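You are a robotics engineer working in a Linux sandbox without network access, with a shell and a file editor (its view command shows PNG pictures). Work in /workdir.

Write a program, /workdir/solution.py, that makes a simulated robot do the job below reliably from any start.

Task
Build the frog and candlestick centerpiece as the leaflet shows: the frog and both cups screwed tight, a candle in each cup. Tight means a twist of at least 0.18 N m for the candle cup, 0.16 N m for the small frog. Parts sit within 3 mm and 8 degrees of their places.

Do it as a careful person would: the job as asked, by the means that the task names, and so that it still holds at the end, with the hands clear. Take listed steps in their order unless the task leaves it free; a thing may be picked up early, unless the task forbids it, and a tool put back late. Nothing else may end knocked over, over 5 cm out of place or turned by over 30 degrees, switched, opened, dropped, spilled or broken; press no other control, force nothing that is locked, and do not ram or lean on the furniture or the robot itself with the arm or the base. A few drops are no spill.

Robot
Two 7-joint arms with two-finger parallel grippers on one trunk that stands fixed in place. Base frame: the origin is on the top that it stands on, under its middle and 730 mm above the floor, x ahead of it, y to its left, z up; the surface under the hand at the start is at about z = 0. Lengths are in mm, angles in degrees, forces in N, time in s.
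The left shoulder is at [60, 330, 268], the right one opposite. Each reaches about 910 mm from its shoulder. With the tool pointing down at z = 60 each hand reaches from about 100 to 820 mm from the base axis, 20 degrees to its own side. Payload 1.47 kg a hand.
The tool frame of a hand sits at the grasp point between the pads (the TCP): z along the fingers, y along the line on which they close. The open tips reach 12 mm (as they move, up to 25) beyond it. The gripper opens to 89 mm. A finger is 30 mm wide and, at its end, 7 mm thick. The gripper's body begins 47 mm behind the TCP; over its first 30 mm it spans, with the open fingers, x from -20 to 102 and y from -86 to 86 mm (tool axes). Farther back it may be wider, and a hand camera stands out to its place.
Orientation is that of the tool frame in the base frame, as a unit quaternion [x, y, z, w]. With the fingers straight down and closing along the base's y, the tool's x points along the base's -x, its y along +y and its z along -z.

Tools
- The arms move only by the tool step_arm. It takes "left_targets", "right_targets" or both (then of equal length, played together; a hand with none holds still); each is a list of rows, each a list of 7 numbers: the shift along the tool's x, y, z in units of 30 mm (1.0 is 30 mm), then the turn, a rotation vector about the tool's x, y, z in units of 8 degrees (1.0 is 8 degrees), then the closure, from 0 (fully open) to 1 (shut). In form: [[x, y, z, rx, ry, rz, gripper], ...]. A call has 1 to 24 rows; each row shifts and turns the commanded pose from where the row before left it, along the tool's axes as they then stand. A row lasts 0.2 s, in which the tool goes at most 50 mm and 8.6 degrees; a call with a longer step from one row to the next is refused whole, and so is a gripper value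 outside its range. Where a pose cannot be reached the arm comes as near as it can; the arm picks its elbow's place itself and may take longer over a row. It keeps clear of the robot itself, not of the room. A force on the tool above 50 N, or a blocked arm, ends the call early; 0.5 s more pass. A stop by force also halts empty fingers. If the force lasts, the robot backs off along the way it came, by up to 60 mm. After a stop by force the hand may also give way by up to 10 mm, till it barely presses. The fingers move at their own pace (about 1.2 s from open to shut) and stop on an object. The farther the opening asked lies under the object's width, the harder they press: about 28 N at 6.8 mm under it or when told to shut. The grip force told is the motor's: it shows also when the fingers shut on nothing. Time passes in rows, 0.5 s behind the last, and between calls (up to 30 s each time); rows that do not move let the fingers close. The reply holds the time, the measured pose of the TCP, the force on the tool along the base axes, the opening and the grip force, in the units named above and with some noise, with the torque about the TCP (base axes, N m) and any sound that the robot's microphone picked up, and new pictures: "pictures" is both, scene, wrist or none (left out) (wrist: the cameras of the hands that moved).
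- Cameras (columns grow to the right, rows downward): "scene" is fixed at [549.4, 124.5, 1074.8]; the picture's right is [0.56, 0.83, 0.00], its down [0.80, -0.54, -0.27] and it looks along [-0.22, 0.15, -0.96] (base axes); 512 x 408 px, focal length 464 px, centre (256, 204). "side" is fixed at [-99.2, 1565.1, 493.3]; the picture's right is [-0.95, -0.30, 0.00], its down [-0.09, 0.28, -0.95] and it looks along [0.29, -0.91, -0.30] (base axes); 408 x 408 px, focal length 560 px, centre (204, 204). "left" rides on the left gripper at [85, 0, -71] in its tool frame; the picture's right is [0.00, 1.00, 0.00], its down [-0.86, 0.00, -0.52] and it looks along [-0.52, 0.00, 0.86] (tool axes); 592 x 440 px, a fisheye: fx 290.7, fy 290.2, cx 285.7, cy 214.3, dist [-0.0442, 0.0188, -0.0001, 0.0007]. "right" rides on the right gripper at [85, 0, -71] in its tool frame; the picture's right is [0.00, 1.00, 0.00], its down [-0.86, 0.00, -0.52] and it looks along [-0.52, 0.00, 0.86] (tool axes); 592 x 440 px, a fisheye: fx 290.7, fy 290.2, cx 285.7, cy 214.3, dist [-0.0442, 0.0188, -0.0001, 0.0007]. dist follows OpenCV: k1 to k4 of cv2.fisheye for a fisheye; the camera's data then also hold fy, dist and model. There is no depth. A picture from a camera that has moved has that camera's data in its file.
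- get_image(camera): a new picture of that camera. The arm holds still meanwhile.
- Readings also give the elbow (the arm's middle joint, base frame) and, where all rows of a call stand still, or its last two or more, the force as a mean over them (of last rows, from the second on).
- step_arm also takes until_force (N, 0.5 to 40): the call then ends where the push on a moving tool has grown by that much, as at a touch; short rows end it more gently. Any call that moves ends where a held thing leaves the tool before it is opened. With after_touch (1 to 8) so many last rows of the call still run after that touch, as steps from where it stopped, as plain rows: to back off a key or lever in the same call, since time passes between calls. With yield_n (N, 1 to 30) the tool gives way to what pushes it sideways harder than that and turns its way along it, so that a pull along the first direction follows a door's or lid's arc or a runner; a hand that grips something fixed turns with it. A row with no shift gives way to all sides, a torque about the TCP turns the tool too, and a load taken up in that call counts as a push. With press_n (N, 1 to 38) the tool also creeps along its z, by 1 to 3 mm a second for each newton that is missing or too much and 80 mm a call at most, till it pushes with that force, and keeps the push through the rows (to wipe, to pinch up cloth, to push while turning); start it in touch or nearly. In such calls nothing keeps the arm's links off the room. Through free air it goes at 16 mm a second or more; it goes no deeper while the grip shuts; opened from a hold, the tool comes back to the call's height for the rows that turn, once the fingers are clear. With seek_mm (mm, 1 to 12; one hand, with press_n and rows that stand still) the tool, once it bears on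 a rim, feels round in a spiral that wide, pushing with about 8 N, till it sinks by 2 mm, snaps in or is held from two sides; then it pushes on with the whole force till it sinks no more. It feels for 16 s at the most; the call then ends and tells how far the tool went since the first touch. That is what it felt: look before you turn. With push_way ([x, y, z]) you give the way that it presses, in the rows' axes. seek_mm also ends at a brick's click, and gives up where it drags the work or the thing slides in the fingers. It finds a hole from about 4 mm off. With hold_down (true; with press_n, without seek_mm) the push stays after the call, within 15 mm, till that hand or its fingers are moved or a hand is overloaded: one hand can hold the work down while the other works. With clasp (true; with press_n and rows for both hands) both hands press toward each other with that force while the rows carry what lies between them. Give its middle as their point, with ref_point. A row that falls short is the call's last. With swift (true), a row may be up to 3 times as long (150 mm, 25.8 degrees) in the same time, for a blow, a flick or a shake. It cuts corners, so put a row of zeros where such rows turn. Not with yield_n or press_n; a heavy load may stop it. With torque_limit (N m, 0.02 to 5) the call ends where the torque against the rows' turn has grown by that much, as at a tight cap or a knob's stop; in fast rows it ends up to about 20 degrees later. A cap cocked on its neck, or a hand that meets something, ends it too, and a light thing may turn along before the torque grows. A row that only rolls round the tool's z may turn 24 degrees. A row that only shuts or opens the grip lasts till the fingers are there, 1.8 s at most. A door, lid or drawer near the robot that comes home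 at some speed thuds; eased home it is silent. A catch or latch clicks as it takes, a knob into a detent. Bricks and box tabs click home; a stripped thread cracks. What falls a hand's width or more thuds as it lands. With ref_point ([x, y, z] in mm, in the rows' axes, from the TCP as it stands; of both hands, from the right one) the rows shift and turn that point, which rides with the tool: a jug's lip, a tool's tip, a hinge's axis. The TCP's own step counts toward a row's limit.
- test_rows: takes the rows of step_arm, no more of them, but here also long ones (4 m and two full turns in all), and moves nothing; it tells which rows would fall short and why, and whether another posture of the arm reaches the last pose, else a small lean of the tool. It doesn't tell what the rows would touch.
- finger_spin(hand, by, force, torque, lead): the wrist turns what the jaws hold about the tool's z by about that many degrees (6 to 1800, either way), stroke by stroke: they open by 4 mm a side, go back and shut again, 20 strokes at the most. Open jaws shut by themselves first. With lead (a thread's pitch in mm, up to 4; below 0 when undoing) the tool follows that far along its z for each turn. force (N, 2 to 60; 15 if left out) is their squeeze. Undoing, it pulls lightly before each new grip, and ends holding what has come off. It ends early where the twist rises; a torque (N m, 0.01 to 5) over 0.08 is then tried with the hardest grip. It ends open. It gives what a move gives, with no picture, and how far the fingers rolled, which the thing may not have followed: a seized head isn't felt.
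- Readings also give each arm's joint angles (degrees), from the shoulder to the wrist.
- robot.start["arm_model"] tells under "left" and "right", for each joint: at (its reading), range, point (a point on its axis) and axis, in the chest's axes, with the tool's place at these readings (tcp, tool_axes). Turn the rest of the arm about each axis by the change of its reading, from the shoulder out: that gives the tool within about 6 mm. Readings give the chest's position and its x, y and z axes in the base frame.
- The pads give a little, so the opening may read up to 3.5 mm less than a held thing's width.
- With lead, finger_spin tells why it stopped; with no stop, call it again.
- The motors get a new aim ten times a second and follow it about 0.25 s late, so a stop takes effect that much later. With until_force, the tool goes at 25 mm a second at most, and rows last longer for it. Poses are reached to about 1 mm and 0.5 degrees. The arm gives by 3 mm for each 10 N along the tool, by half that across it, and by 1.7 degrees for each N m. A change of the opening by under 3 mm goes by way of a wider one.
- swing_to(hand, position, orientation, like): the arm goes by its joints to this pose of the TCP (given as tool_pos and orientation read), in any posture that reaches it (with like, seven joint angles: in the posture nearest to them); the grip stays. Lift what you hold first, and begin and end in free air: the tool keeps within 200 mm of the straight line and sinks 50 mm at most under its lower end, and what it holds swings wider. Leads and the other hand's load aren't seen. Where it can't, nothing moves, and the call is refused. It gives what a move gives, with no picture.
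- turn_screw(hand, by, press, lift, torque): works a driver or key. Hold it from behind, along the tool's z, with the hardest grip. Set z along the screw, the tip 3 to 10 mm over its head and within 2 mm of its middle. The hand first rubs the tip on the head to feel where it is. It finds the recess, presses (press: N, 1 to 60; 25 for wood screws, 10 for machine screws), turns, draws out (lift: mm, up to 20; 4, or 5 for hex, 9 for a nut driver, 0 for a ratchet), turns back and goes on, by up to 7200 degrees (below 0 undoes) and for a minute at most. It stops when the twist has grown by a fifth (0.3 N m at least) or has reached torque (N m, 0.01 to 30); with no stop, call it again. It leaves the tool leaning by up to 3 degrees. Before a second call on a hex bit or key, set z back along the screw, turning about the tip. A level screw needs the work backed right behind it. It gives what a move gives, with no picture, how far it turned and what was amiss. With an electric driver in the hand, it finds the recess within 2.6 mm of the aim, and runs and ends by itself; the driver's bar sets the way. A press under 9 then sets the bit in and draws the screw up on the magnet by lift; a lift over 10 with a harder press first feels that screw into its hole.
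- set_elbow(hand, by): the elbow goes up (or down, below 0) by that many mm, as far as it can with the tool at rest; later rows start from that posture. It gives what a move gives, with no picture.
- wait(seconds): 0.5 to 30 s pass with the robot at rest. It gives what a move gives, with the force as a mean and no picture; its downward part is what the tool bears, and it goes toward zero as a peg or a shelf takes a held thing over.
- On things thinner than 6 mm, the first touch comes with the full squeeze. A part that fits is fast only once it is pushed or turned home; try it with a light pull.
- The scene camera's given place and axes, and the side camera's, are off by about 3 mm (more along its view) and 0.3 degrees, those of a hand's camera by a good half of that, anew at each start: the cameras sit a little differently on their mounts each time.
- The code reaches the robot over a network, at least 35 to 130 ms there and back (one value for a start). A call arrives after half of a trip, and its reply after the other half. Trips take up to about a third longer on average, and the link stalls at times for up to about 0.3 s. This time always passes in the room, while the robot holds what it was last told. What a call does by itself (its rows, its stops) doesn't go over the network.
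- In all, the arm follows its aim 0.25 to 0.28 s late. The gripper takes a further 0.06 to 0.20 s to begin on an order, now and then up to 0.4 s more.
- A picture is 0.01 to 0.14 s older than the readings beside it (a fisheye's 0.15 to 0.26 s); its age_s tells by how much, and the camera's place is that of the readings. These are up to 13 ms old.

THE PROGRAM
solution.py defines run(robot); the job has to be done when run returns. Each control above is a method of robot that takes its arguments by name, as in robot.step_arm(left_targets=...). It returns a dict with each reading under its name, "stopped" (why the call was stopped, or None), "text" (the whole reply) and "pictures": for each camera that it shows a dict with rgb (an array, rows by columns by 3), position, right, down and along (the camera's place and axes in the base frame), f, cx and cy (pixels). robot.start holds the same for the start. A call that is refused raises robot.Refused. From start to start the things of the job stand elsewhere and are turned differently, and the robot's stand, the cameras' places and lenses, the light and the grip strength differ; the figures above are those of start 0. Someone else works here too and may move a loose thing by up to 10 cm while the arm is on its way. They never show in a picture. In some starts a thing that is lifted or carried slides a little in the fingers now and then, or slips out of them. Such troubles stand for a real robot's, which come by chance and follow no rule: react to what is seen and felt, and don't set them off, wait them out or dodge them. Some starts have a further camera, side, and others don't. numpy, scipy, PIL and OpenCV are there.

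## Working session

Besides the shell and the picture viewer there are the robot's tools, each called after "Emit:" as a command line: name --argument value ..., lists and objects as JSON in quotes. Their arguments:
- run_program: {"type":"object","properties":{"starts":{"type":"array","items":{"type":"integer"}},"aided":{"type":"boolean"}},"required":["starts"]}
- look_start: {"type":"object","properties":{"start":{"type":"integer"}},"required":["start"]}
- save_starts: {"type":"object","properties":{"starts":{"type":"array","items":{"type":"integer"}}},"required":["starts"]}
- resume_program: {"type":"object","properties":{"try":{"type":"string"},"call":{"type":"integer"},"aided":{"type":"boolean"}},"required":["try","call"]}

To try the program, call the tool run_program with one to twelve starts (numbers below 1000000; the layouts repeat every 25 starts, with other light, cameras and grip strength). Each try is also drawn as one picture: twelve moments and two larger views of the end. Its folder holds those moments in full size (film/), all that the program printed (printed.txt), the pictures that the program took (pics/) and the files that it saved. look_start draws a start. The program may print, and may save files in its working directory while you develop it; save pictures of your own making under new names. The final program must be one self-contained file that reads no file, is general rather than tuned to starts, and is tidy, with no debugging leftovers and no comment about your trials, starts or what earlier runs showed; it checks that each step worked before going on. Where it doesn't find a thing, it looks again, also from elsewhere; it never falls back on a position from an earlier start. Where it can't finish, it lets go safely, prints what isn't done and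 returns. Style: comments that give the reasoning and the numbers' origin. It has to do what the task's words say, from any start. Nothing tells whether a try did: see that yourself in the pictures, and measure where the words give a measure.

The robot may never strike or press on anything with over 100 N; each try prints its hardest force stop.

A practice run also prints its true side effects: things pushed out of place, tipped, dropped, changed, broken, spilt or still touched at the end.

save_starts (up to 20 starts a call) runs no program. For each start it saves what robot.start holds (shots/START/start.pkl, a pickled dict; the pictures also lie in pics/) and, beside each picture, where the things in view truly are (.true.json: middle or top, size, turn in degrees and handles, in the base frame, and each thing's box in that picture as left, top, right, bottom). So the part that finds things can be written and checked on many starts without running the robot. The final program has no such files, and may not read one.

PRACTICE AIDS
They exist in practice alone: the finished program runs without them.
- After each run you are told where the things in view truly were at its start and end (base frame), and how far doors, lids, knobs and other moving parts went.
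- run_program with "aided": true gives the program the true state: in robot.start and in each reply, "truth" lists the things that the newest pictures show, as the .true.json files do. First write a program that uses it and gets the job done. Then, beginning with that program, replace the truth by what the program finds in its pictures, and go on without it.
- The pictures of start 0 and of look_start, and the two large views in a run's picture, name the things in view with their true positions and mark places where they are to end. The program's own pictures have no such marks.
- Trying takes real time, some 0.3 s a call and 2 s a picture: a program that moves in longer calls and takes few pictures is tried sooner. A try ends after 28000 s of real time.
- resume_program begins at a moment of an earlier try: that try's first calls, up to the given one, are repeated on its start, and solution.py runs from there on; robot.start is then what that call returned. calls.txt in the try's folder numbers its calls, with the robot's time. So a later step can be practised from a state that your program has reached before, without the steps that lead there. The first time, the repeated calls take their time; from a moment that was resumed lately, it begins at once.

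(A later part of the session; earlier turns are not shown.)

```bash
cd /workdir && cat src/p3_table.py src/p4_hand.py
```

```text
# ------------------------------------------------------------------------------ keeping clear

LEAFLET = (170, 420, 270)  # depth of its stand, width, height; the sheet leans back by 30 degrees
CLUTTER_HEIGHT = 35  # of the other kit's parts
WRIST = 247  # by the arm's model, the sixth joint lies so far behind the TCP and 76 mm inboard
FOREARM_RADIUS = 52  # 45, and some more as the elbow may swing


def hand_shape(opening):
    """The hand as balls (x, y, z, radius) in the tool frame, after the side camera's pictures."""
    tip, half = finger_tip(opening), opening / 2
    balls = [(85, 0, -82, 25), (62, 0, -105, 10), (45, 0, -125, 10),  # the camera and its arm
             (-38, 0, -115, 25), (-38, 0, -140, 25),  # the box opposite
             (0, 0, -170, 45), (0, 0, -210, 45), (0, 0, -255, 55)]  # the wrist
    links = (8, 55), (20, 65), (31, 76), (29, 90)  # these move with the fingers
    body = (10, -67, 20), (32, -67, 20), (22, -100, 32), (15, -135, 34)
    for side in (-1, 1):
        # A finger is 30 mm wide and 7 mm thick at its tip, and twice that 45 mm farther back.
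        balls += [(x, side * (half + 3.5 + back / 13), tip - 3.5 - back, 3.5 + back / 13)
                  for x in (-11.5, -4, 4, 11.5) for back in range(0, 45, 7)]
        balls += [(0, side * (half + out), tip - back, 12) for out, back in links]
        balls += [(0, side * y, z, radius) for y, z, radius in body]
    return np.array(balls, float)


def outside(*gaps):
    """Distance from a box or cylinder, given the gaps along its axes; below 0 inside."""
    gaps = np.broadcast_arrays(*gaps)
    return np.linalg.norm(np.maximum(gaps, 0), axis=0) + np.minimum(np.max(gaps, axis=0), 0)


def forearm(hand, positions, axes):
    """Middles of balls round the forearm, which rises from the sixth joint to an elbow about 550 mm high."""
    along = axes[..., 2]
    wrist = positions - WRIST * along
    across = unit(np.cross(along, (hand.shoulder - wrist) * [1, 1, 0]))
    joint = wrist + 76 * np.cross(across, along)
    rising = unit(hand.shoulder + 550 * UP - joint)
    return np.stack([joint + way * rising + side * across for way in (0, 70, 140) for side in (-40, 40)], -2)


def robot_gaps(points, hand):
    """Distance to the arms' columns, the idle arm's bulging shoulder, and the camera pole, which
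    has a bracket and leans back. The sizes are taken from the side camera's pictures."""
    x, y, z = np.moveaxis(points, -1, 0)
    gaps = [outside(np.abs(x + 15) - 95, np.abs(y) - 33, np.abs(z - 95) - 22),
            np.hypot(x + 0.24 * np.maximum(z - 110, 0), y) - 22]
    for side, at in SHOULDERS.items():
        radius = np.hypot(x - at[0], y - at[1])
        gaps += [outside(radius - 50, z - 330)] + [outside(radius - 125, 160 - z)] * (side != hand.side)
    return np.min(gaps, axis=0)


def cell_of(points):
    """The map's index for each point."""
    index = np.round((points[..., :2] - GROUND[0, 0, :2]) / CELL).astype(int)
    return tuple(np.clip(index[..., i], 0, GROUND.shape[i] - 1) for i in (0, 1))


def disc(radius):
    return cv2.getStructuringElement(cv2.MORPH_ELLIPSE, (2 * (radius // CELL) + 1,) * 2)


class Table:
    """What is known of the work top: the base, what is on its rods, loose parts and all else."""

    def __init__(self, views, base, parts):
        self.base, self.parts = base, parts
        wood = table_map(views)[1]
        # The leaflets stand behind the base, roughly facing the robot.
        self.leaflets, rest = [], np.where(GROUND[..., 0] > base.middle[0] + 70, wood, 1)
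        while len(self.leaflets) < 4 and (patch := find_patch(rest, LEAFLET, range(-30, 31, 2), True)):
            self.leaflets.append(patch)
            rest[np.abs(GROUND[..., 1] - patch[0][1]) < 260] = 1
        # What is left when the known things are taken off the map is another kit. Its board looks
        # like the table, but shows by its studs, which stand 55 mm apart and 20 mm from its edge.
        specks = (wood < 0.7) & (self.gaps(GROUND + 5 * UP) > 45)
        board = cv2.morphologyEx(specks.astype(np.uint8), cv2.MORPH_CLOSE, disc(32))
        self.clutter = cv2.dilate(cv2.morphologyEx(board, cv2.MORPH_OPEN, disc(40)), disc(24)) > 0
        self.bare = cv2.erode((wood > 0.8).astype(np.uint8), disc(36)) > 0  # the widest part's radius is 28

    def posts(self, ignore):
        """(place, radius, height) of every upright round thing but the one being worked on."""
        posts = [part.post() for part in self.parts if part is not ignore]
        for rod in (rod for rod in RODS if rod != ignore):
            at = self.base.rod(rod, 0)
            posts.append((at, ROD_RADIUS, RODS[rod][1]))
            posts += [(at, RADIUS[name], height + HEIGHT[name]) for name, height in self.base.layers(rod)]
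        return posts

    def gaps(self, points, ignore=None):
        """Distance from each point to the nearest thing on the table, the robot's feet included."""
        x, y, z = np.moveaxis(points, -1, 0)
        posts = self.posts(ignore) + [([0, 0], 52, 80)] + [(at, 66, 20) for at in SHOULDERS.values()]
        gaps = [outside(np.hypot(x - at[0], y - at[1]) - radius, z - top) for at, radius, top in posts]
        along, across, _ = np.moveaxis(np.abs((points - self.base.middle) @ turn("z", self.base.yaw)), -1, 0)
        gaps.append(outside(along - BASE_SIZE[0] / 2, across - BASE_SIZE[1] / 2, z - BASE_SIZE[2]))
        for middle, yaw in self.leaflets:
            back, across, _ = np.moveaxis((points - middle) @ turn("z", yaw), -1, 0)
            sheet = 0.5 * z - 0.866 * (back + LEAFLET[0] / 2)
            gaps.append(outside(sheet, np.abs(across) - LEAFLET[1] / 2, z - LEAFLET[2]))
        if self.leaflets:  # the stands back on to the wall and its sill
            gaps.append(max(middle[0] for middle, _ in self.leaflets) + LEAFLET[0] / 2 - x + 40 * ramp(z, 230, 200))
        return np.min(gaps, axis=0)

    def clearance(self, hand, positions, axes, shape, ignore=None):
        """For each pose, the least gap of the hand and its forearm to anything; 15 mm is as good as
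        more. Fingers that come down on clutter count as a narrow gap only, since its outline is a guess."""
        balls = positions[..., None, :] + shape[:, :3] @ np.swapaxes(axes, -1, -2)
        over_table = np.where(shape[:, 2] < -45, balls[..., 2], np.inf)  # only fingers may come down to it
        gaps = np.min([self.gaps(balls, ignore), robot_gaps(balls, hand), over_table], axis=0)
        least = (gaps - shape[:, 3]).min(-1)
        cluttered = (self.clutter[cell_of(balls)] & (balls[..., 2] - shape[:, 3] < CLUTTER_HEIGHT)).mean(-1)
        # The arm avoids the robot by itself, but doesn't feel its forearm touch other things.
        arm = forearm(hand, positions, axes)
        arm_gaps = np.minimum(self.gaps(arm), arm[..., 2] - CLUTTER_HEIGHT * self.clutter[cell_of(arm)]).min(-1)
        return np.minimum(np.minimum(least, 15) - 12 * cluttered, arm_gaps - FOREARM_RADIUS)

    def free_spots(self, near):
        """Bare places to set a part down. Room all round counts first, up to the 75 mm that an open
        hand needs; among equals, the nearest come first."""
        spots = GROUND[::5, ::5][(self.bare & ~self.clutter)[::5, ::5]]
        room = self.gaps(spots + 5 * UP)
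        return spots[np.argsort(np.linalg.norm(spots - near, axis=1) / 15 - np.minimum(room, 75))]

    def unclaimed(self, part, ignore=None):
        """Whether a sighting lies clear of all the things that are known already."""
        return self.gaps(part.below(part.middle()) + 5 * UP, ignore) > 4

    def find_stray(self, views, name, near):
        """The best sighting of a part that is not on the list, however it lies; nearest first."""
        colour, half, leads = KINDS[name].colour, min(RADIUS[name], HEIGHT[name] / 2), []
        for view in views:
            # A lead is a patch of its colour, at least a sixth of its size, where nothing known stands.
            for area, pixel in patches(view, colour, self.parts + self.base.parts()):
                floor = self.base.floor(view.on_level(pixel, BASE_SIZE[2] + half))
                spot = view.on_level(pixel, floor + half) - half * UP
                area *= (np.linalg.norm(spot - view.position) / view.lens["f"]) ** 2  # now in square mm
                if (on_table(spot, 850) and in_view(view, name, spot) and area > 0.3 * RADIUS[name] * HEIGHT[name]
                        and self.unclaimed(Part(name, spot))):
                    leads.append((spot, view, pixel))
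        best, tried = Part(name, near), []
        for spot, view, pixel in sorted(leads, key=lambda lead: apart(lead[0], near)):
            if best.score < GOOD_FIT and all(apart(spot, at) > 12 for at in tried):
                others = nearest([other for other in views if other is not view], name, spot, 2)
                part = fit_fallen([view, *others], name, pixel, spot[2])
                # Many things fit a single view or lie among the clutter; the frog fits only roughly.
                part.score += 0.1 * (name == "frog") - 0.1 * (not others) - 0.1 * self.clutter[cell_of(spot)]
                best = part if part.score > best.score and self.unclaimed(part) else best
                tried += [spot, part.middle()]
        return best


# ------------------------------------------------------------------------------------- the arms

MOST_TWIST = 130  # the last joint ends at 175, and the elbow's swing adds up to 40 to it


class Setback(Exception):
    """A move did not go as planned; the step is begun afresh."""


def tool_axes(yaw, lean=0.0):
    """The tool's axes with its camera toward yaw; a lean tips the wrist that way too."""
    return turn("z", yaw + 180) @ turn("y", -lean) @ DOWN


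def up_at(lean):
    """The upward direction in the frame of a tool with this lean."""
    return tool_axes(0, lean).T @ UP


def wide(name):
    """An opening with 7 mm to spare on each side; the frog's head juts out by 6 mm more."""
    return 2 * (RADIUS[name] + 7 + 6 * (name == "frog"))


def blend(start, end, stride):
    """Poses along a straight move, at most stride mm and 8 degrees apart."""
    rotation = spin_of(start[1].T @ end[1])
    count = max(1, int(np.ceil(max(np.linalg.norm(end[0] - start[0]) / stride, np.linalg.norm(rotation) / 8.01))))
    return [(start[0] + share * (end[0] - start[0]), start[1] @ spin(share * rotation))
            for share in np.arange(1, count + 1) / count]


class Hand:
    """One arm. aim is its commanded pose, from which the rows of the next call count."""

    def __init__(self, robot, side):
        self.robot, self.side, self.shoulder = robot, side, SHOULDERS[side]
        self.outward = np.sign(self.shoulder[1])
        self.mount, self.load, self.grip = np.zeros(6), None, 0
        self.read(robot.start, resync=True)
        self.closure = 1 - min(self.opening / 89, 1)

    def read(self, reply, resync):
        """Takes in a reply. After a stop, or with resync, the next rows count from the measured pose."""
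        self.position, self.elbow, self.joints = (np.array(reply[f"{self.side}_{key}"])
                                                  for key in ("tool_pos", "elbow", "joint angles"))
        self.twist = self.outward * self.joints[6]  # the arms are mirror images
        self.axes = Rotation.from_quat(reply[f"{self.side}_orientation"]).as_matrix()
        self.opening = reply[f"{self.side}_opening"]
        troubles = [words for words in ("out of reach", "leant on something") if words in reply["text"]]
        self.stopped = reply["stopped"] or ", ".join(troubles)
        if resync or self.stopped:
            self.aim = self.position, self.axes

    def rows(self, poses):
        """Poses in the base frame as step_arm's rows, in its units of 30 mm and 8 degrees."""
        return [[*(axes.T @ (position - start) / 30).tolist(), *(spin_of(axes.T @ turned) / 8).tolist(), self.closure]
                for (start, axes), (position, turned) in zip([self.aim, *poses], poses)]

    def follow(self, poses, **options):
        """Moves through the poses. True if a touch, or anything else, ended the move early."""
        poses = blend(self.aim, poses[0], 46) + poses[1:]  # a row may go 50 mm, and a call has 24
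        for first in range(0, len(poses), 24):
            some = poses[first:first + 24]
            reply = self.robot.step_arm(**{f"{self.side}_targets": self.rows(some)}, pictures="none", **options)
            self.aim = some[-1]
            # After these, as after a stop, the arm takes its measured pose for the commanded one.
            self.read(reply, resync="press_n" in options or "yield_n" in options)
            if self.stopped:
                return True
        return False

    def go(self, position, axes=None, stride=45, rest=0, **options):
        """A straight move. Two rows of rest let the arm stop before a picture, which is 0.26 s old."""
        end = position, self.aim[1] if axes is None else axes
        return self.follow(blend(self.aim, end, stride) + [end] * rest, **options)

    def rise(self, height):
        """Straight up to at least this height, with the fingers down."""
        position, axes = self.aim
        if position[2] < height - 5 or axes[2, 2] > -np.cos(np.radians(2)):
            self.go(position + max(height - position[2], 0) * UP, tool_axes(bearing(axes[:, 0])))

    def settle(self, position, axes, within=0.4, **options):
        """A move ends up to 4 mm off; a few small corrections bring that under half a millimetre."""
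        for _ in range(4):
            error, twist = self.position - position, spin_of(axes.T @ self.axes)
            if np.abs(error).max() < within and np.abs(twist).max() < 0.6:
                break
            self.aim = position + 0.7 * error, axes @ spin(0.7 * twist)
            if self.go(position, axes, **options):
                return True
        self.aim = position, axes
        return False

    def raise_elbow(self):
        """The arm picks its elbow's place itself, and move by move lets it sink to one side."""
        aim, wrist = self.aim, self.position - WRIST * self.axes[:, 2]
        if abs((self.elbow - self.shoulder) @ heading(bearing(wrist - self.shoulder) + 90)) > 40:
            self.read(self.robot.set_elbow(hand=self.side, by=400), resync=False)
            self.aim = aim

    def open_to(self, opening):
        """Sets the opening for the moves to come."""
        self.closure = float(np.clip(1 - opening / 89, 0, 1))

    def fingers(self, opening):
        """Moves the fingers now."""
        self.open_to(opening)
        self.follow([self.aim])

    def squeeze(self):
        self.fingers(0)
        self.grip = self.opening

    def let_go(self):
        self.fingers(max(wide(self.load.name), self.opening))
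        self.load = None

    def holds(self):
        """Whether the load is still gripped at about the same width; the pads give by up to 3.5 mm."""
        return self.opening > self.grip - 4

    def underside(self):
        """Height of the load's foot."""
        return (self.position + self.axes @ self.load.foot)[2]

    def look(self):
        return View(self.robot.get_image(camera=self.side)["pictures"][self.side], self)

    def round_shoulder(self, azimuth, radius, height, twist):
        """A pose with the fingers down; twist 0 has the camera facing away from the shoulder."""
        return self.shoulder + radius * heading(azimuth) + height * UP, tool_axes(azimuth + twist)

    def polar(self, pose):
        """The inverse of round_shoulder."""
        azimuth = bearing(pose[0] - self.shoulder)
        return np.array([azimuth, apart(pose[0], self.shoulder), pose[0][2], wrap(bearing(pose[1][:, 0]) - azimuth)])

    def arc(self, end, pace=1.0):
        """Poses round the shoulder to an upright pose, so that the wrist never passes close to it
        and the last joint turns the way that it can. A pace over 1 turns the wrist late."""
        first, last = self.polar(self.aim), self.polar(end)
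        first[3] = self.twist + wrap(first[3] - self.twist)
        shares = np.linspace(0, 1, 200)[:, None]
        path = first + np.column_stack([shares, shares, shares, shares ** pace]) * (last - first)
        places = self.shoulder + path[:, 1:2] * heading(path[:, 0]) + path[:, 2:3] * UP
        places[:, 0] = np.minimum(places[:, 0], max(self.aim[0][0], end[0][0], 450))  # short of the leaflets
        yaws = path[:, 0] + path[:, 3]
        # Spread the rows evenly, at nine tenths of the 50 mm and 8.6 degrees that one may take.
        effort = np.maximum(np.linalg.norm(np.diff(places, axis=0), axis=1) / 45, np.abs(np.diff(yaws)) / 7.5)
        effort = np.cumsum([0, *effort])
        marks = np.linspace(0, effort[-1], int(effort[-1]) + 2)[1:]
        rows = np.column_stack([np.interp(marks, effort, column) for column in (*places.T, yaws)])
        return [(row[:3], tool_axes(row[3])) for row in rows]

    def gates(self, hovers, height):
        """Places at carrying height near these ones, that the arm can swing through freely: within
        its reach (see reaches), short of the wall's sill, and ahead of the camera pole."""
        out = (hovers - self.shoulder) * [1, 1, 0]
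        farthest = 70 + np.sqrt(650 ** 2 - (height + 12) ** 2)
        gates = self.shoulder + np.clip(np.linalg.norm(out, axis=1, keepdims=True), 240, farthest) * unit(out)
        gates[:, 0] = np.clip(gates[:, 0], np.where(np.abs(gates[:, 1]) < 200, 130, -np.inf), 560)
        return gates + np.maximum(hovers[:, 2:], height) * UP

    def reaches(self, positions, axes):
        """By test_rows, the wrist (280 mm behind the TCP) must stay 205 mm from the shoulder's axis,
        and the joint before it (76 mm inboard) within 650 mm of the shoulder, which is 268 mm high.
        Nor can it go more than 27 degrees behind the shoulder."""
        wrist = positions - 280 * axes[..., 2] - self.shoulder
        radius = np.hypot(wrist[..., 0], wrist[..., 1])
        return (radius > 205) & (np.hypot(radius - 76, wrist[..., 2] - 268) < 650) & (wrist[..., 0] > -0.45 * radius)

    def can_follow(self, poses):
        return "every row" in self.robot.test_rows(**{f"{self.side}_targets": self.rows(poses)})["text"]
```

```bash
cd /workdir && sed -n 1,330p src/p5_job.py
```

```text
# -------------------------------------------------------------------------------------- the job

# A held part: the middle of its underside in the tool frame, and the lean that sets it upright.
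# A rough one isn't held exactly enough for a rod; it has to be stood on the table first.
Load = namedtuple("Load", "name foot lean rough", defaults=[False])
# How a hand gets to its work: gate is a pose at carrying height, hover is where it takes a look.
Way = namedtuple("Way", "score hand gate hover goal load")

TIGHT = {"frog": 0.16, "candle cup": 0.18}  # N m, from the task
LIGHT_TOUCH = 3  # seven times the force reading's noise
MOST_LEAN = (-65, 50)  # beyond these, the forearm or the camera meets the table
TWISTS = range(-MOST_TWIST, MOST_TWIST + 1, 10)


class GiveUp(Exception):
    """The job can't be finished."""


def grasp(name, lean):
    """How a part sits in the fingers when it is taken off the table at this lean. A leaning finger
    is lowest at one corner (15 mm from its middle), so the part is taken 6 mm inside that corner."""
    kind = KINDS[name]
    pad = np.array([9 * np.sign(lean), 0, finger_tip(kind.width)])
    height = kind.reach + 6 * abs(np.sin(np.radians(lean)))
    return Load(name, pad - height * up_at(lean), lean)


def grasp_fallen(part, lean):
    """The same for a fallen part, whose foot is the spot under its girth. That goes 10 mm inside
    the finger tips, or as near to there as the table lets their lower corner come."""
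    girth, tip = part.girth(), finger_tip(2 * RADIUS[part.name])
    foot = [0, 0, tip - 10] - (girth - part.below(girth))[2] * up_at(lean)
    corner_height = ([15 * np.sign(lean), 0, tip] - foot) @ up_at(lean)
    return Load(part.name, foot + min(corner_height - 1.5, 0) * up_at(lean), lean)


def righted(part, position, axes):
    """The load that a fallen part makes in a hand at this pose, and by how much it will be short
    of standing when it is let go (3 mm of height count as a degree). The hand can't turn a part
    right over: a flat one topples the rest of the way, a long one takes a second round."""
    axis = unit(part.axis @ axes * [1, 0, 1])  # the jaws set it square to themselves
    girth = (part.girth() - position) @ axes * [1, 0, 1]
    points = circles(KINDS[part.name].profile, girth - np.linalg.norm(part.girth() - part.foot) * axis, axis)
    wanted = np.degrees(np.arctan2(-axis[0], -axis[2]))
    lean = np.clip(wanted, *MOST_LEAN)
    up, shape = up_at(lean), hand_shape(2 * RADIUS[part.name])
    underside = (points @ up).min()
    lowest = min(underside, (shape[:, :3] @ up - shape[:, 3] - 5 * (shape[:, 2] < -45)).min())
    load = Load(part.name, girth + (lowest - girth @ up) * up, lean, rough=True)
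    return load, abs(wanted - lean) + (underside - lowest) / 3


def likeness(way, other):
    """1 for the same way, falling to 0 for one that is turned by 60 degrees or goes elsewhere."""
    if way.hand is not other.hand or apart(way.goal[0], other.goal[0]) > 40:
        return 0
    return ramp(np.linalg.norm(spin_of(way.goal[1].T @ other.goal[1])), 60, 0)


class Job:
    """The whole task: what is known of the table, and the moves that change it."""

    def __init__(self, robot):
        self.robot, self.hands = robot, [Hand(robot, side) for side in SHOULDERS]
        self.calibration, self.table, self.busy = Calibration(self.hands), None, None
        self.tried = []  # the ways taken in this step
        self.last_seen = None  # where to begin the search for a part that is missing
        self.searched = []  # the pictures of the last such search
        self.base_lost = self.base_searched = False

    # ---- getting about

    def carrying_height(self, load=None):
        """30 mm between the tallest thing and the finger tips, or the rim of a tilted load."""
        tallest = max(self.table.base.top(rod) for rod in RODS) if self.table else 0
        return max(270, tallest + 30 + (max(load.foot[2], 25) + 12 if load else 25))

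    def holder(self):
        return next((hand for hand in self.hands if hand.load), None)

    def park(self, hand):
        """Straight out to its own side, where the other arm doesn't come."""
        self.travel(hand, hand.round_shoulder(90 * hand.outward, 380, 340, np.clip(hand.twist, -90, 90)))

    def call_up(self, hand):
        """One arm works at a time; the other waits out at its side."""
        if self.busy not in (None, hand):
            self.park(self.busy)
        self.busy = hand

    def untwist(self, hand):
        """Once the third joint has gone half round, joint limits keep the elbow low. Out at the side
        there is room to swing back to the plain posture, whose joint angles are alike for both arms."""
        pose = hand.round_shoulder(90 * hand.outward, 380, 340, 0)
        self.travel(hand, pose)
        with suppress(self.robot.Refused):
            reply = self.robot.swing_to(hand=hand.side, position=pose[0].tolist(), like=[-90, -20, 0, 117, 0, 82, 0],
                                        orientation=Rotation.from_matrix(pose[1]).as_quat().tolist())
            hand.read(reply, resync=True)

    def roomiest_arc(self, hand, gate):
        """Of the arcs that turn the wrist early or late, the one on which the camera stays clearest."""
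        arcs = [hand.arc(gate, pace) for pace in (1, 0.5, 2, 0.25, 4)]
        if self.table is None:
            return arcs[0]
        shape = hand_shape(hand.opening)
        return max(arcs, key=lambda arc: self.table.clearance(hand, *map(np.array, zip(*arc)), shape).min())

    def travel(self, hand, gate, rest=0):
        """Up to carrying height and round to the gate. A hand that is stopped gets clear, then gives up."""
        hand.rise(self.carrying_height(hand.load))
        if hand.follow(self.roomiest_arc(hand, gate) + [gate] * rest):
            setback = Setback(hand.stopped)
            self.last_seen = hand.position
            if hand.position[0] < 200:  # the robot's own parts all stand behind the hand
                hand.go(hand.position + [70, 0, 0])
            raise setback

    def ways(self, hand, load, target, back, ignore, twists=TWISTS):
        """Every way for this hand to bring a load's foot to target, scored by the room it leaves.
        The last back mm run along the fingers toward a loose part, otherwise straight down."""
        azimuth, twists = bearing(target - hand.shoulder), np.array(twists)
        axes = np.array([tool_axes(azimuth + twist, load.lean) for twist in twists]).reshape(-1, 3, 3)
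        goals = target - axes @ load.foot
        hovers = goals + back * (-axes[..., 2] if isinstance(ignore, Part) else UP)
        usable = hand.reaches(goals, axes) & hand.reaches(hovers, axes)
        if not usable.any():
            return []
        twists, axes, goals, hovers = twists[usable], axes[usable], goals[usable], hovers[usable]
        gates = hand.gates(hovers, self.carrying_height(load))
        stations = [(gates + share * (hovers - gates),
                     np.array([tool_axes(azimuth + twist, share * load.lean) for twist in twists]))
                    for share in (0, 0.25, 0.5, 0.75)]
        stations += [(hovers + share * (goals - hovers), axes) for share in (0, 0.4, 0.7, 1)]
        rim = circles([(RADIUS[load.name], 3)], load.foot, axes[0].T @ UP, 8)
        shape = np.vstack([hand_shape(wide(load.name)), np.column_stack([rim, np.full(8, -6)])])
        room = self.table.clearance(hand, *map(np.array, zip(*stations)), shape, ignore).min(0)
        # Scores are in mm of room. Under 3 mm, a move's error, each one counts fourfold.
        scores = room + np.minimum(room - 3, 0) * 3 - np.abs(twists) / 60 - min(abs(load.lean), 25) / 4
        return [Way(score, hand, (gate, tool_axes(azimuth + twist)), (hover, turned), (goal, turned), load)
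                for score, twist, gate, hover, goal, turned in zip(scores, twists, gates, hovers, goals, axes)]

    def choose(self, ways):
        """The best way that the arm can really follow; what has failed once counts for less."""
        ways = [way for way in ways if way.score > -20]  # a 3 mm overlap, which the model's margins cover
        ways.sort(key=lambda way: 4 * sum(likeness(way, old) for old in self.tried) - way.score)
        for way in ways[:40]:
            self.call_up(way.hand)
            if way.hand.can_follow(self.roomiest_arc(way.hand, way.gate)[::-3][::-1] + [way.hover, way.goal]):
                self.tried.append(way)
                return way
        raise Setback("no way there")

    @contextmanager
    def visit(self, ways):
        """Brings a hand to the hover pose of the best way and, come what may, back out again."""
        way = self.choose(ways)
        hand = way.hand
        if hand.load is None:
            hand.open_to(wide(way.load.name))
        self.travel(hand, way.gate)
        hand.raise_elbow()
        try:
            if hand.go(*way.hover, rest=2, **({"until_force": 2 * LIGHT_TOUCH} if way.score < 3 else {})):
                raise Setback(hand.stopped)
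            hand.raise_elbow()
            yield way
        finally:
            self.last_seen = hand.position
            self.back_off(way)
            hand.go(way.gate[0], tool_axes(bearing(hand.aim[1][:, 0])))

    def back_off(self, way, rest=0):
        """Back to the hover pose's level, parallel to the way in."""
        hand, out = way.hand, unit(way.hover[0] - way.goal[0])
        to_go = (way.hover[0] - hand.aim[0]) @ out
        if to_go > 2:
            hand.go(hand.aim[0] + to_go * out, stride=20, rest=rest)

    # ---- looking

    def sweep(self):
        """Pictures of the whole table: each hand swings out and back with its camera turned to
        one side and then to the other, so that every spot is seen from several directions."""
        views = []
        for hand in self.hands:
            self.call_up(hand)
            twist, azimuths = 90 * np.sign(hand.twist or 1), [90, 55, 20, -15, -50]
            if hand.load is None:
                hand.open_to(89)
            for azimuth, turned in ([(azimuth, twist) for azimuth in azimuths] + [(-50, 0)]
                                    + [(azimuth, -twist) for azimuth in azimuths[::-1]]):
                height = self.carrying_height(hand.load) + 20
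                self.travel(hand, hand.round_shoulder(azimuth * hand.outward, 380, height, turned), rest=2)
                views.append(hand.look())
        return views

    def survey(self):
        """Finds the parts, calibrates the cameras on them, and maps the base and all that is in the way."""
        for hand in self.hands:
            hand.rise(340)
        for hand in sorted(self.hands, key=lambda hand: -hand.outward * hand.polar(hand.aim)[0]):
            self.park(hand)
        names = [name for name, _ in STEPS]
        views = [View(self.robot.get_image(camera="scene")["pictures"]["scene"])] + self.sweep()
        sighted = sight_parts(views, set(names))
        for part in take_stock(sighted, names):
            for view in views:
                self.calibration.add(view, part)
        self.calibration.solve()
        for view in views[1:]:
            view.remount(view.hand.mount)
        base = find_base(views, {rod: [] for rod in RODS}) or find_base(self.sweep(), {rod: [] for rod in RODS})
        if base is None:
            raise GiveUp("the base was not found")
        parts = take_stock([fit_part(views, part.name, part.foot, 6) for part in sighted], names)
        self.table = Table(views, base, parts)

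    def check_neighbours(self, view, target):
        """Someone may have moved a part near the hand's way. True if one is now elsewhere."""
        moved = False
        for index, part in enumerate(self.table.parts):
            if (part is not target and part.upright and apart(part.foot, view.tcp) < 200
                    and in_view(view, part.name, part.foot, 0.9)
                    and fit_part([view], part.name, part.foot, 5).score < 0.3):
                sighted = sight_parts([view], [part.name])
                found = next((found for found in sighted if self.table.unclaimed(found, part)), None)
                if found and found.score > 0.6 and 8 < apart(found.foot, part.foot) < 130:  # they move it by 100
                    self.table.parts[index], moved = found, True
        return moved

    def look_round(self, near):
        """Pictures of a place from three sides."""
        hand = min(self.hands, key=lambda hand: abs(apart(near, hand.shoulder) - 350))
        self.call_up(hand)
        if hand.load is None:
            hand.open_to(89)
        azimuth = np.clip(bearing(near - hand.shoulder) * hand.outward, -55, 100) * hand.outward
        radius = np.clip(apart(near, hand.shoulder) - 40, 280, 420)
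        views, side = [], np.sign(hand.twist or 1)
        for twist in (100 * side, 0, -100 * side):
            self.travel(hand, hand.round_shoulder(azimuth, radius, self.carrying_height(hand.load), twist), rest=2)
            views.append(hand.look())
        return views

    def look_for(self, name):
        """Searches where the part was last seen, then everywhere. True if it is on the list again."""
        self.searched = self.look_round(self.last_seen)
        part = self.table.find_stray(self.searched, name, self.last_seen)
        if part.score < GOOD_FIT:
            self.searched += self.sweep()
            part = self.table.find_stray(self.searched, name, self.last_seen)
        if found := part.score > GOOD_FIT - 0.1:
            self.table.parts.append(part)
        return found

    def track_base(self, view, least):
        """Screwing and feeling push the base about a little. False if it is gone."""
        base = self.table.base
        fits = [base.refit([view], 6)]
        if fits[0][1] < least + 0.1:
            fits += [Base(base.middle + along * heading(base.yaw), base.yaw + turned, base.stacks).refit([view], 6)
                     for along in (-12, 0, 12) for turned in range(-16, 17, 4)]
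        fit, score = max(fits, key=lambda fit: fit[1])
        if score > least:
            self.table.base = fit
        return score > least

    def look_for_base(self):
        """Searches where the base was last seen, then everywhere."""
        old = self.table.base
        views = self.look_round(old.middle)
        base = find_base(views, old.stacks) or find_base(views + self.sweep(), old.stacks)
        if base is None:
            raise GiveUp("the base was not found")
        self.table.base, self.base_lost, self.base_searched = base, False, True

    def locate(self, view, part):
        """Corrects a standing part's place from a close picture. False if it doesn't stand there."""
        name, seen = part.name, fit_part([view], part.name, part.foot, 10)
        if name == "frog":  # its outline is only roughly that of a turned part
            part.foot = find_plinth(view, seen.foot)
            return seen.score > FAIR_FIT - 0.1
        # The outline alone would also fit a ball that has rolled, or a part on its head.
        pixel = find_bore(view, name, seen.foot) if name in THREADED else None
        marked = pixel is not None if name in THREADED else mark_shows(view, name, seen.foot, UP) >= 0.5
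        if seen.score < FAIR_FIT or not marked:
            return False
        if apart(seen.foot, part.foot) > 4:
            part.place = seen.foot.copy()
        part.foot = seen.foot
        if pixel is not None:
            part.foot = view.on_level(pixel, seen.foot[2] + HEIGHT[name]) - HEIGHT[name] * UP
        self.calibration.add(view, part)
        return True

    def locate_fallen(self, view, part):
        """The same for a fallen part; the close picture also shows best which end is which."""
        views = [view, *nearest(self.searched, part.name, part.foot, 2)]
        seen = fit_fallen(views, part.name, view.project(part.middle()), part.below(part.foot)[2])
        part.foot, part.axis = seen.foot, seen.axis
        return self.still_there(view, part)

    def still_there(self, view, part):
        """In the hand's shade colours are unsure. 40 % or more of a part's edge shows, under 5 % without it."""
        self.calibration.add(view, part)
        edges = (close_edges if part.upright else View.outline)(view, part.name, part.foot, part.axis)
        return match([(view, *edges)], LEVEL_SHIFTS, [4, 4])[1][0] > 0.22

    def look_at_load(self, hand):
        """A picture with the load masked out. If the load has slid down in the fingers, its edges
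        fit clearly better lower down, and it is taken to hang there from now on."""
        view, load = hand.look(), hand.load
        down = -up_at(load.lean)
        axis, fits = -view.tool @ down, []
        for drop in (0, *range(-12, 28, 4)):
            edges = close_edges(view, load.name, view.tcp + view.tool @ (load.foot + drop * down), axis)
            step, share = match([(view, *edges)], [shift(-axis), shift(view.tool[:, 1])], [2.2, 1.5])
            fits.append((share[0], drop + step[0]))
        share, drop = max(fits)
        if share > max(fits[0][0] + 0.1, 0.35):
            hand.load = load._replace(foot=load.foot + drop * down)
        view.paint(view.usable, load.name, view.tcp + view.tool @ hand.load.foot, axis, 0)
        return view

    # ---- taking and setting down

    def rod_ways(self, hand, load, rod):
```

```bash
cd /workdir && sed -n 331,625p src/p5_job.py; cat trace.py wrap.py
```

```text
        """Ways to bring a load to its rod. What is screwed must be held in line with the wrist."""
        if load.rough or (load.name in SCREWED and abs(load.lean) > 2):
            return []
        lowest = self.lowest(load, rod)
        # For screwing the wrist begins wound up, so that it can start the thread in one go.
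        return self.ways(hand, load, self.table.base.rod(rod, lowest), self.table.base.top(rod) + 60 - lowest,
                         rod, (100, 110, 120) if load.name in SCREWED else TWISTS)

    def lowest(self, load, rod):
        """How low the load can be taken: to its seat, or till the rod's tip is 4 mm from the palm."""
        return max(self.table.base.seat(rod), RODS[rod][1] - (load.foot[2] + 43))

    def ways_to(self, part, rod):
        """Ways to take a standing part; leaning ones only where an upright hand has little room."""
        ways, name = [], part.name
        for hand in self.hands:
            for lean in (0, 10, 15, 20, 25, -10, -15, -20, -25):
                load = grasp(name, lean)
                found = self.ways(hand, load, part.foot, HEIGHT[name] - KINDS[name].reach + 40, part)
                # Setting a part down on the way is a detour, and so is a change of arms.
                cost = 8 * (bool(found) and not self.rod_ways(hand, load, rod)) + (hand is not self.busy)
                ways += [way._replace(score=way.score - cost) for way in found]
                if lean == 0 and any(way.score - cost > 11 for way in found):
                    break
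        return ways

    def ways_to_fallen(self, part):
        """Ways to take a fallen part across its axis; best those that then stand it up in one go."""
        ways, costs = [], []
        for hand in self.hands:
            for lean in (MOST_LEAN[0], -45, -20, 0, 20, 35):
                for way in self.ways(hand, grasp_fallen(part, lean), part.below(part.girth()), 60, part):
                    skew = np.degrees(np.arcsin(abs(part.axis @ way.goal[1][:, 1])))
                    if skew < 20:
                        ways.append(way)
                        costs.append((skew + righted(part, *way.goal)[1]) / 2)
        return [way._replace(score=way.score + min(costs) - cost) for way, cost in zip(ways, costs)]

    def pick(self, name, rod):
        """Takes the handiest part of this kind, with a look from above and one between the fingers."""
        for hand in self.hands:
            if abs(hand.joints[2]) > 110:
                self.untwist(hand)
        options = [(way, part) for part in self.table.parts if part.name == name
                   for way in (self.ways_to(part, rod) if part.upright else self.ways_to_fallen(part))]
        with self.visit([way for way, _ in options]) as way:
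            part = next(part for option, part in options if option is way)
            hand, (goal, axes), planned = way.hand, way.goal, Part(name, part.foot, axis=part.axis)
            view = hand.look()
            neighbour_moved = self.check_neighbours(view, part)
            if not (self.locate if planned.upright else self.locate_fallen)(view, part):
                self.table.parts.remove(part)
                raise Setback(f"the {name} is not where it was")
            if neighbour_moved or apart(part.girth(), planned.girth()) > 5 or part.axis @ planned.axis < 0.9:
                raise Setback("something has been moved")
            self.reach_round(hand, goal + (part.girth() - planned.girth()) * [1, 1, 0], axes)
            view = hand.look()
            if not self.still_there(view, part):
                raise Setback(f"the {name} is not between the fingers")
            hand.squeeze()
            # A wider grip has caught the part askew, such as the frog by its head.
            if not (-4 < hand.grip - KINDS[name].width < 2.5 if planned.upright else hand.grip > 15):
                hand.fingers(wide(name))
                raise Setback(f"the {name} does not sit right in the grip")
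            if planned.upright:
                hand.load = way.load._replace(foot=self.foot_in_hand(hand, part, view))
            else:
                hand.load = righted(part, hand.position, hand.axes)[0]
            self.table.parts.remove(part)
            self.calibration.solve()
            hand.go(hand.aim[0] + 4 * UP)

    def reach_round(self, hand, goal, axes):
        """Feels its way down round a part; the last 6 mm go in small steps."""
        if (hand.go(goal + 6 * unit(hand.aim[0] - goal), axes, until_force=LIGHT_TOUCH)
                or hand.settle(goal, axes, 0.7, until_force=2 * LIGHT_TOUCH)):
            raise Setback("the fingers did not get round the part")

    def foot_in_hand(self, hand, part, before):
        """The jaws centre a round part, and along the pads it stays where it stood. How they have
        pushed the frog is seen by comparing with the picture from before they closed."""
        if part.name != "frog":
            return (part.foot - hand.position) @ hand.axes * [1, 0, 1]
        pushed = find_plinth(hand.look(), part.foot) - find_plinth(before, part.foot)
        return (part.foot + pushed - hand.position) @ hand.axes

    def check_load(self):
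        """Takes note if the load has slipped out, or slid so far that a narrower part is gripped."""
        hand = self.holder()
        if hand and not hand.holds():
            hand.squeeze()
            print(f"the {hand.load.name} has slipped")
            hand.load = hand.load._replace(rough=True) if hand.grip > 8 else None

    def set_down(self, hand, rod=None):
        """Stands the load on a free spot from where an upright hand can take it to its rod."""
        load, table = hand.load, self.table
        takers = [taker for taker in self.hands if rod is None or self.rod_ways(taker, grasp(load.name, 0), rod)]
        spots = [spot for spot in table.free_spots(table.base.middle)
                 if any(250 < apart(spot, taker.shoulder) < 600 for taker in takers)
                 and 250 < apart(spot, hand.shoulder) < 640 and spot[0] > 130]
        with self.visit([way for spot in spots[:60:5] for way in self.ways(hand, load, spot, 60, None)]) as way:
            goal, axes = way.goal
            if not (hand.go(goal + 8 * UP, until_force=LIGHT_TOUCH)
                    or hand.settle(goal + 5 * UP, axes, 1, until_force=LIGHT_TOUCH)):
                hand.go(goal - 4 * UP, stride=1.5, until_force=2)
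            # A load that has slid touches down early, by 25 mm at the most.
            if not hand.holds() or hand.underside() > 25:
                raise Setback(f"the {load.name} did not get down to the table")
            if not load.rough:  # how a rough one stands has to be seen
                table.parts.append(Part(load.name, (hand.position + hand.axes @ load.foot) * [1, 1, 0]))
            hand.let_go()

    # ---- fitting

    def line_up(self, hand, rod, axes):
        """From the hover pose to 4 mm over the rod's tip or the cup's rim, looking twice on the way."""
        table, mouth = self.table, self.table.base.top(rod)

        def holding_at(height):
            return table.base.rod(rod, height) - axes @ hand.load.foot

        # A base that has just been found from three sides needs less proof.
        self.base_lost = not self.track_base(self.look_at_load(hand), FAIR_FIT - 0.1 * self.base_searched)
        if self.base_lost:
            raise Setback("the base is not where it was")
        if (hand.go(holding_at(mouth + 9), axes, until_force=LIGHT_TOUCH)
                or hand.settle(holding_at(mouth + 4), axes, until_force=LIGHT_TOUCH)):
            raise Setback("something is in the way above the rod")
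        # From so close the hand hides much of the base, which fitted a moment ago.
        if not self.track_base(self.look_at_load(hand), FAIR_FIT - 0.1):
            raise Setback("the base does not show as it should")
        if np.linalg.norm(holding_at(mouth + 4) - hand.position) > 1.5:
            hand.settle(holding_at(mouth + 4), axes, until_force=LIGHT_TOUCH)

    def lower(self, hand, height, stride, force):
        """Lowers the load's underside to this height or till it touches, giving way sideways."""
        drop = hand.underside() - height
        return drop > 1 and hand.go(hand.aim[0] - drop * UP, stride=stride, until_force=force, yield_n=1.5)

    def enter(self, hand, mouth):
        """Gets the hole over the rod, or the candle into the cup. A first touch is often only the
        hole's edge, which a second push gets past; after that the hand feels round for the hole."""
        def on_rim():
            return hand.holds() and hand.underside() > mouth - 3.2

        hand.go(hand.aim[0] - 12 * UP, stride=2, until_force=LIGHT_TOUCH)
        if on_rim():
            self.lower(hand, mouth - 8, 1.5, LIGHT_TOUCH + 1)
        if on_rim():
            hand.follow([hand.aim] * 3, press_n=5, seek_mm=5, push_way=(-hand.axes.T @ UP).tolist())
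        return not on_rim()

    def slide_home(self, hand, rod):
        """Takes the load down as far as the hand can go; the rest of the way it falls by itself.
        Where it gets to its seat, the touch there also proves the height of the stack below."""
        lowest = self.lowest(hand.load, rod)
        seated = lowest == self.table.base.seat(rod)
        for force in (6, 10):
            touched = self.lower(hand, lowest - 7 * seated, 4, force)
            if not hand.holds() or hand.underside() < lowest + 5:
                break
        else:
            raise Setback(f"the {hand.load.name} does not go down")
        if seated and hand.holds() and not touched and hand.underside() < lowest - 5:
            print(f"the stack on the {rod} rod is lower than it should be")

    def screw(self, hand):
        """Starts the thread with 220 degrees under a light push, makes it tight and lets go.
        The lead of 0.9 mm is how far a part sinks in one turn."""
        start, name = hand.aim, hand.load.name
        hand.follow([(start[0], start[1] @ turn("z", 10 * row)) for row in range(1, 23)],
                    press_n=4, torque_limit=0.15, yield_n=2)
        # A thread that has caught holds against a light pull.
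        if not hand.go(hand.aim[0] + 8 * UP, stride=1, until_force=LIGHT_TOUCH) or not hand.holds():
            raise Setback("the thread has not caught")
        hand.load = None
        for _ in range(6):
            # Half as much again as is asked for; at twice as much the base turns on the table.
            reply = self.robot.finger_spin(hand=hand.side, by=1800, force=15, torque=1.5 * TIGHT[name], lead=0.9)
            hand.read(reply, resync=True)
            hand.open_to(hand.opening)
            if "torque asked for" in hand.stopped and self.resists(hand, 1.2 * TIGHT[name]):
                if abs(hand.twist) > 120:  # the last joint needs some slack for the way up
                    hand.go(hand.aim[0], hand.aim[1] @ turn("z", 50 * np.sign(hand.twist)))
                return
        raise GiveUp(f"the {name} does not get tight")

    def resists(self, hand, torque):
        """A second, slow try of the twist with a new grip, which a passing jolt can't fool."""
        opening = hand.opening
        hand.fingers(0)
        start = hand.aim
        resisted = hand.follow([(start[0], start[1] @ turn("z", row)) for row in range(1, 11)], torque_limit=torque)
        hand.fingers(opening)
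        return resisted

    def fit(self, hand, ways, rod):
        """Puts the load on its rod. True if it then holds there by its thread, or is seen there."""
        name = hand.load.name
        with self.visit(ways) as way:
            self.line_up(hand, rod, way.goal[1])
            entered = self.enter(hand, self.table.base.top(rod))
            if not hand.holds() or not (entered or name in SCREWED):
                raise Setback(f"the {name} did not go on")
            if name in SCREWED:
                self.screw(hand)
            else:
                self.slide_home(hand, rod)
                hand.let_go()
            self.back_off(way, rest=2)
            view = hand.look()
        if name in SCREWED or self.shows([view], name, rod):
            self.table.base.stacks[rod].append(name)
            self.track_base(view, FAIR_FIT)
            return True
        return False

    def shows(self, views, name, rod):
        """A part in its place fills half of its outline or more with its colour."""
        foot = self.table.base.rod(rod, self.table.base.seat(rod))
        return max(colour_shares(view, name, foot)[0] for view in views) > 0.35

    # ---- the steps

    def advance(self, name, rod):
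        """Does the next thing that this step needs. True once the part is in its place."""
        table = self.table
        self.check_load()
        if self.base_lost:
            self.look_for_base()
        if hand := self.holder():
            if ways := self.rod_ways(hand, hand.load, rod):
                return self.fit(hand, ways, rod)
            self.set_down(hand, rod)
            return False
        loose, fitted = [part.name for part in table.parts], sum(table.base.stacks.values(), [])
        if (loose + fitted).count(name) < [step[0] for step in STEPS].count(name):
            over_rod = apart(self.last_seen, table.base.rod(rod, 0)) < 40 and name not in SCREWED and self.tried
            if not self.look_for(name):
                # Last held over the rod and nowhere else to be seen, it may be where it belongs.
                if over_rod and self.shows(self.look_round(table.base.rod(rod, 0)), name, rod):
                    table.base.stacks[rod].append(name)
                    return True
                if name not in loose:
                    raise GiveUp(f"the {name} was not found")
        self.pick(name, rod)
        return False

    def do_step(self, name, rod):
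        """One step of the leaflet. It takes two rounds if all goes well, and up to eight for a fallen part."""
        self.tried, self.last_seen, self.base_searched = [], self.table.base.middle, False
        misses = 0
        for _ in range(24):
            try:
                if self.advance(name, rod):
                    return
            except (Setback, self.robot.Refused) as setback:
                print(f"{name}: {setback}")
                hand = self.holder()
                misses = misses + 1 if hand else 0
                if misses == 3:  # the grip itself may be at fault
                    hand.load, misses = hand.load._replace(rough=True), 0
        raise GiveUp(f"the {name} could not be put on the {rod} rod")

    def stand_clear(self):
        """Sets down whatever is still held and takes the hand away from the work."""
        for _ in range(4):
            try:
                self.check_load()
                if hand := self.holder():
                    self.set_down(hand)
                if self.busy:
                    self.park(self.busy)
                return
            except (Setback, self.robot.Refused) as setback:
                print(f"standing clear: {setback}")


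def run(robot):
    """Works through the leaflet's steps, and ends with the hands empty and clear whatever happens."""
    job, to_do = Job(robot), list(STEPS)
    try:
        job.survey()
        while to_do:
            job.do_step(*to_do[0])
            to_do.pop(0)
    except Exception as trouble:  # not only GiveUp: no fault may leave a part in the hand
        print(f"Stopped: {trouble!r}")
    job.stand_clear()
    print("Not done: " + ", ".join(f"{name} on the {rod} rod" for name, rod in to_do) if to_do else "Done.")
_ENTER = 'do_step pick fit set_down screw look_for look_for_base slide_home'.split()
_RESULT = 'choose locate locate_fallen still_there shows enter resists'.split()

# ======== development wrapper (not part of the final program) ========
import pickle as _pk, time as _tm, traceback as _tb, builtins as _bi, sys as _sys
np.set_printoptions(precision=1, suppress=True, linewidth=200)
_S = dict(n=0, t=0.0, pics=0, depth=0, t0=_tm.time())
def _log(*a):
    with open('log.txt', 'a') as f: _bi.print('%4d %6.1f' % (_S['n'], _S['t']), *a, file=f)
def print(*a):
    _log('PRINT', *a); _bi.print('t=%.0f' % _S['t'], *a)
def _fmt(x):
    if isinstance(x, Part): return 'Part(%s %s %.2f%s)' % (x.name, x.middle()[:2], x.score, '' if x.upright else ' tilt %.0f az %.0f' % (np.degrees(np.arccos(x.axis[2])), bearing(x.axis)))
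    if isinstance(x, Base): return 'Base(%s %.2f)' % (x.middle[:2], x.yaw)
    if isinstance(x, Way): return 'Way(%.1f %s goal %s yaw %.0f lean %.0f)' % (x.score, x.hand.side, x.goal[0], bearing(x.goal[1][:, 0]), x.load.lean)
    if isinstance(x, Hand): return x.side + ('' if x.load is None else '[%s %s %.1f]%s' % (*x.load[:3], '~' * x.load.rough))
    if isinstance(x, View): return 'pic%s' % getattr(x, 'number', '?')
    if isinstance(x, (list, tuple)): return '(' + ', '.join(map(_fmt, x)) + ')' if len(x) < 7 else '[%d]' % len(x)
    if isinstance(x, (float, np.floating)): return '%.2f' % x
    if isinstance(x, np.ndarray) and x.size == 1: return '%.2f' % x.item()
    if isinstance(x, np.ndarray) and x.shape == (3, 3): return 'R'
    return str(x)
def _trace(owner, name, enter=False):
    f = getattr(owner, name) if owner else globals()[name]
    def g(*a, **k):
        txt = name + ' ' + ' '.join(_fmt(x) for x in a if not isinstance(x, Job))
        if enter: _log('>>', txt, '(real %.0f)' % (_tm.time() - _S['t0']) if name == 'do_step' else ''); return f(*a, **k)
        r = f(*a, **k); _log('  =', txt, '->', _fmt(r)); return r
    setattr(owner, name, g) if owner else globals().__setitem__(name, g)
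class _Robot:
    def __init__(s, r): s.r = r; s.start = r.start; s.Refused = r.Refused
    def __getattr__(s, name):
        def call(**k):
            r = getattr(s.r, name)(**k); _S['n'] += 1; _S['t'] = r.get('time_s', _S['t'])
            if name == 'get_image': _S['truth'] = r.get('truth'); return r
            ex = [l[:230] for l in r['text'].split('\n') if l and not l.startswith(('left_', 'right_', 'chest', 'time_s', 'head pan', 'left joints allow', 'right joints allow'))]
            if name == 'test_rows':
                if 'every row' not in r['text']: _log('   test', ex)
                return r
            side = k.get('hand') or ('left' if 'left_targets' in k else 'right')
            opts = {a: (b if not isinstance(b, list) else len(b)) for a, b in k.items() if a not in ('pictures', 'hand')}
            _S['tq'] = r[side + '_torque'][2]
            if side + '_tool_pos' in r:
                _log('   ', side[0], name[:4], ' '.join('%s=%s' % (a.replace(side + '_targets', 'n'), b) for a, b in opts.items()), np.array(r[side + '_tool_pos']), 'F', np.array(r[side + '_ft_force']),
                     'T%.2f' % r[side + '_torque'][2], 'op', r[side + '_opening'], r[side + '_finger_force'], 'q', np.array(r[side + '_joint angles']).round().astype(int)[[2, 6]], ex or '')
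            return r
        return call
_view_init = View.__init__
def _vi(s, picture, hand=None):
    _view_init(s, picture, hand); _S['pics'] += 1; s.number = n = _S['pics']
    d = {k: v for k, v in picture.items() if k != 'rgb'}; d['png'] = cv2.imencode('.png', picture['rgb'])[1]; d['by'] = _sys._getframe(2).f_code.co_name; d['t'] = _S['t']; d['truth'] = _S.get('truth')
    if hand: d.update(cam=hand.side, tcp=hand.position, opening=hand.opening, mount=hand.mount, load=hand.load and tuple(hand.load))
    J = _S.get('job')
    if J and J.table: d.update(base=(J.table.base.middle, J.table.base.yaw), stacks={k: list(v) for k, v in J.table.base.stacks.items()}, parts=[(p.name, p.foot, p.axis) for p in J.table.parts])
    _pk.dump(d, open('v_%03d.pkl' % n, 'wb'))
View.__init__ = _vi
_job_init = Job.__init__
def _ji(s, r): _job_init(s, r); _S['job'] = s
Job.__init__ = _ji
for _n in _ENTER:
    if hasattr(Job, _n): _trace(Job, _n, True)
for _n in _RESULT:
    if hasattr(Job, _n): _trace(Job, _n)
_tb0 = Job.track_base
def _tb1(s, v, least):
    r = _tb0(s, v, least); _log('  = track', _fmt(v), r, _fmt(s.table.base), '%.2f' % s.table.base.refit([v], 1)[1], _truth(('three-rod base',))); return r
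Job.track_base = _tb1
def _truth(names, near=None):
    return ['%s %s yaw %s tilt %s' % (t['name'], t['centre'], t.get('yaw'), t.get('tilt')) for t in (_S.get('truth') or []) if t['name'] in names and (near is None or apart(t['centre'], near) < 40)]
_ml0 = Job.look_at_load
def _ml1(s, hand):
    old = hand.load; v = _ml0(s, hand)
    if hand.load is not old: _log('  SLID', _fmt(v), old.foot, hand.load.foot)
    for t in _S.get('truth') or []:
        if t['name'].endswith(hand.load.name) and np.linalg.norm(t['centre'] - hand.position) < 60:
            up = v.tool @ tool_axes(0, hand.load.lean).T @ UP
            _log('  TRUE in hand', t['name'], (np.array(t['centre']) - v.tcp - up * t['size'][2] / 2) @ v.tool - hand.load.foot, 'tilt', t.get('tilt'))
    return v
Job.look_at_load = _ml1
_solve = Calibration.solve
def _so(s): _solve(s); _log('  mounts', *[np.array2string(h.mount, precision=2) for h in s.hands])
Calibration.solve = _so
_run = run
def run(robot):
    try: _run(_Robot(robot))
    except Exception: _log(_tb.format_exc()); raise
    finally: _log('real %.0f s' % (_tm.time() - _S['t0']))
_trace(Table, 'find_stray')
```

```bash
cd /workdir && grep -n ">> screw\|finger_spin\| fing \|resists\|PRINT" runs/030_start46/log.txt | cut -c1-420 | tail -60; sed -n '655,668p' runs/030_start46/calls.txt | cut -c1-200
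```

```text
192: 177  292.1 PRINT finial ball: the finial ball does not go down
215: 194  315.1 PRINT finial ball: the finial ball does not go down
236: 209  336.4 PRINT finial ball: the finial ball does not go down
320: 280  466.4 >> screw left[frog [-0.5  0.9 26.2] 0.0] 
323: 283  535.9     l fing by=1800 force=15 torque=0.24 lead=0.9 [346.5  69.8 147.2] F [-0.1  0.5  0.3] T0.03 op 60.4 0.0 q [   5 -157] ['fingers rolled: 940.0', 'strokes: 6']
324: 284  587.9     l fing by=1800 force=15 torque=0.24 lead=0.9 [346.8  70.  146.9] F [ 0.3  0.2 -0.4] T0.00 op 60.7 0.0 q [24 77] ['fingers rolled: 285.0', 'strokes: 4', 'stopped: the twist at the wrist rose to the torque asked for']
328: 287  592.2   = resists left 0.19 -> True
346: 302  612.4 PRINT round foot: the round foot is not between the fingers
586: 486  850.3 PRINT round foot: the round foot is not where it was
723: 594 1020.8 PRINT the drip pan has slipped
799: 657 1127.3 >> screw left[candle cup [-0.   0.  30.9] 0.0] 
802: 660 1197.8     l fing by=1800 force=15 torque=0.27 lead=0.9 [343.  176.4 202.6] F [-0.6  0.4  0. ] T0.02 op 47.1 0.1 q [ -54 -175] ['fingers rolled: 990.0', 'strokes: 7']
803: 661 1261.8     l fing by=1800 force=15 torque=0.27 lead=0.9 [343.7 176.5 200.6] F [ 0.6 -0.2  0.3] T-0.01 op 47.1 0.0 q [ -22 -131] ['fingers rolled: 470.0', 'strokes: 7']
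804: 662 1315.4     l fing by=1800 force=15 torque=0.27 lead=0.9 [344.6 177.2 199.7] F [ 0.2 -0.5  0.1] T0.00 op 46.0 0.1 q [-1 55] ['fingers rolled: 322.0', 'strokes: 6', 'stopped: the twist at the wrist rose to the torque asked for']
808: 665 1321.9   = resists left 0.22 -> False
809: 666 1382.6     l fing by=1800 force=15 torque=0.27 lead=0.9 [342.9 177.1 197. ] F [-0.3 -0.4  0.7] T-0.02 op 46.8 0.1 q [ -58 -175] ['fingers rolled: 620.0', 'strokes: 8']
810: 667 1434.6     l fing by=1800 force=15 torque=0.27 lead=0.9 [344.6 178.3 196.5] F [ 0.1 -0.1 -0.3] T0.02 op 46.8 0.0 q [-29 -54] ['fingers rolled: 374.0', 'strokes: 5', 'stopped: the twist at the wrist rose to the torque asked for']
814: 670 1440.5   = resists left 0.22 -> False
815: 671 1500.7     l fing by=1800 force=15 torque=0.27 lead=0.9 [346.  179.4 195.8] F [-1.  -0.3  0.4] T0.02 op 46.0 0.1 q [ -53 -175] ['fingers rolled: 670.0', 'strokes: 7']
818: 673 1503.0 PRINT Stopped: GiveUp('the candle cup does not get tight')
821: 675 1510.7 PRINT Not done: candle cup on the tall rod, candle cup on the short rod, candle on the short rod, candle on the tall rod
655 1125.0 s step_arm
656 1125.2 s get_image
657 1127.3 s step_arm
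658 1132.5 s step_arm
659 1133.9 s step_arm
660 1197.8 s finger_spin
661 1261.8 s finger_spin
662 1315.4 s finger_spin
663 1316.8 s step_arm
664 1320.7 s step_arm
665 1321.9 s step_arm
666 1382.6 s finger_spin
667 1434.6 s finger_spin
668 1435.8 s step_arm
```

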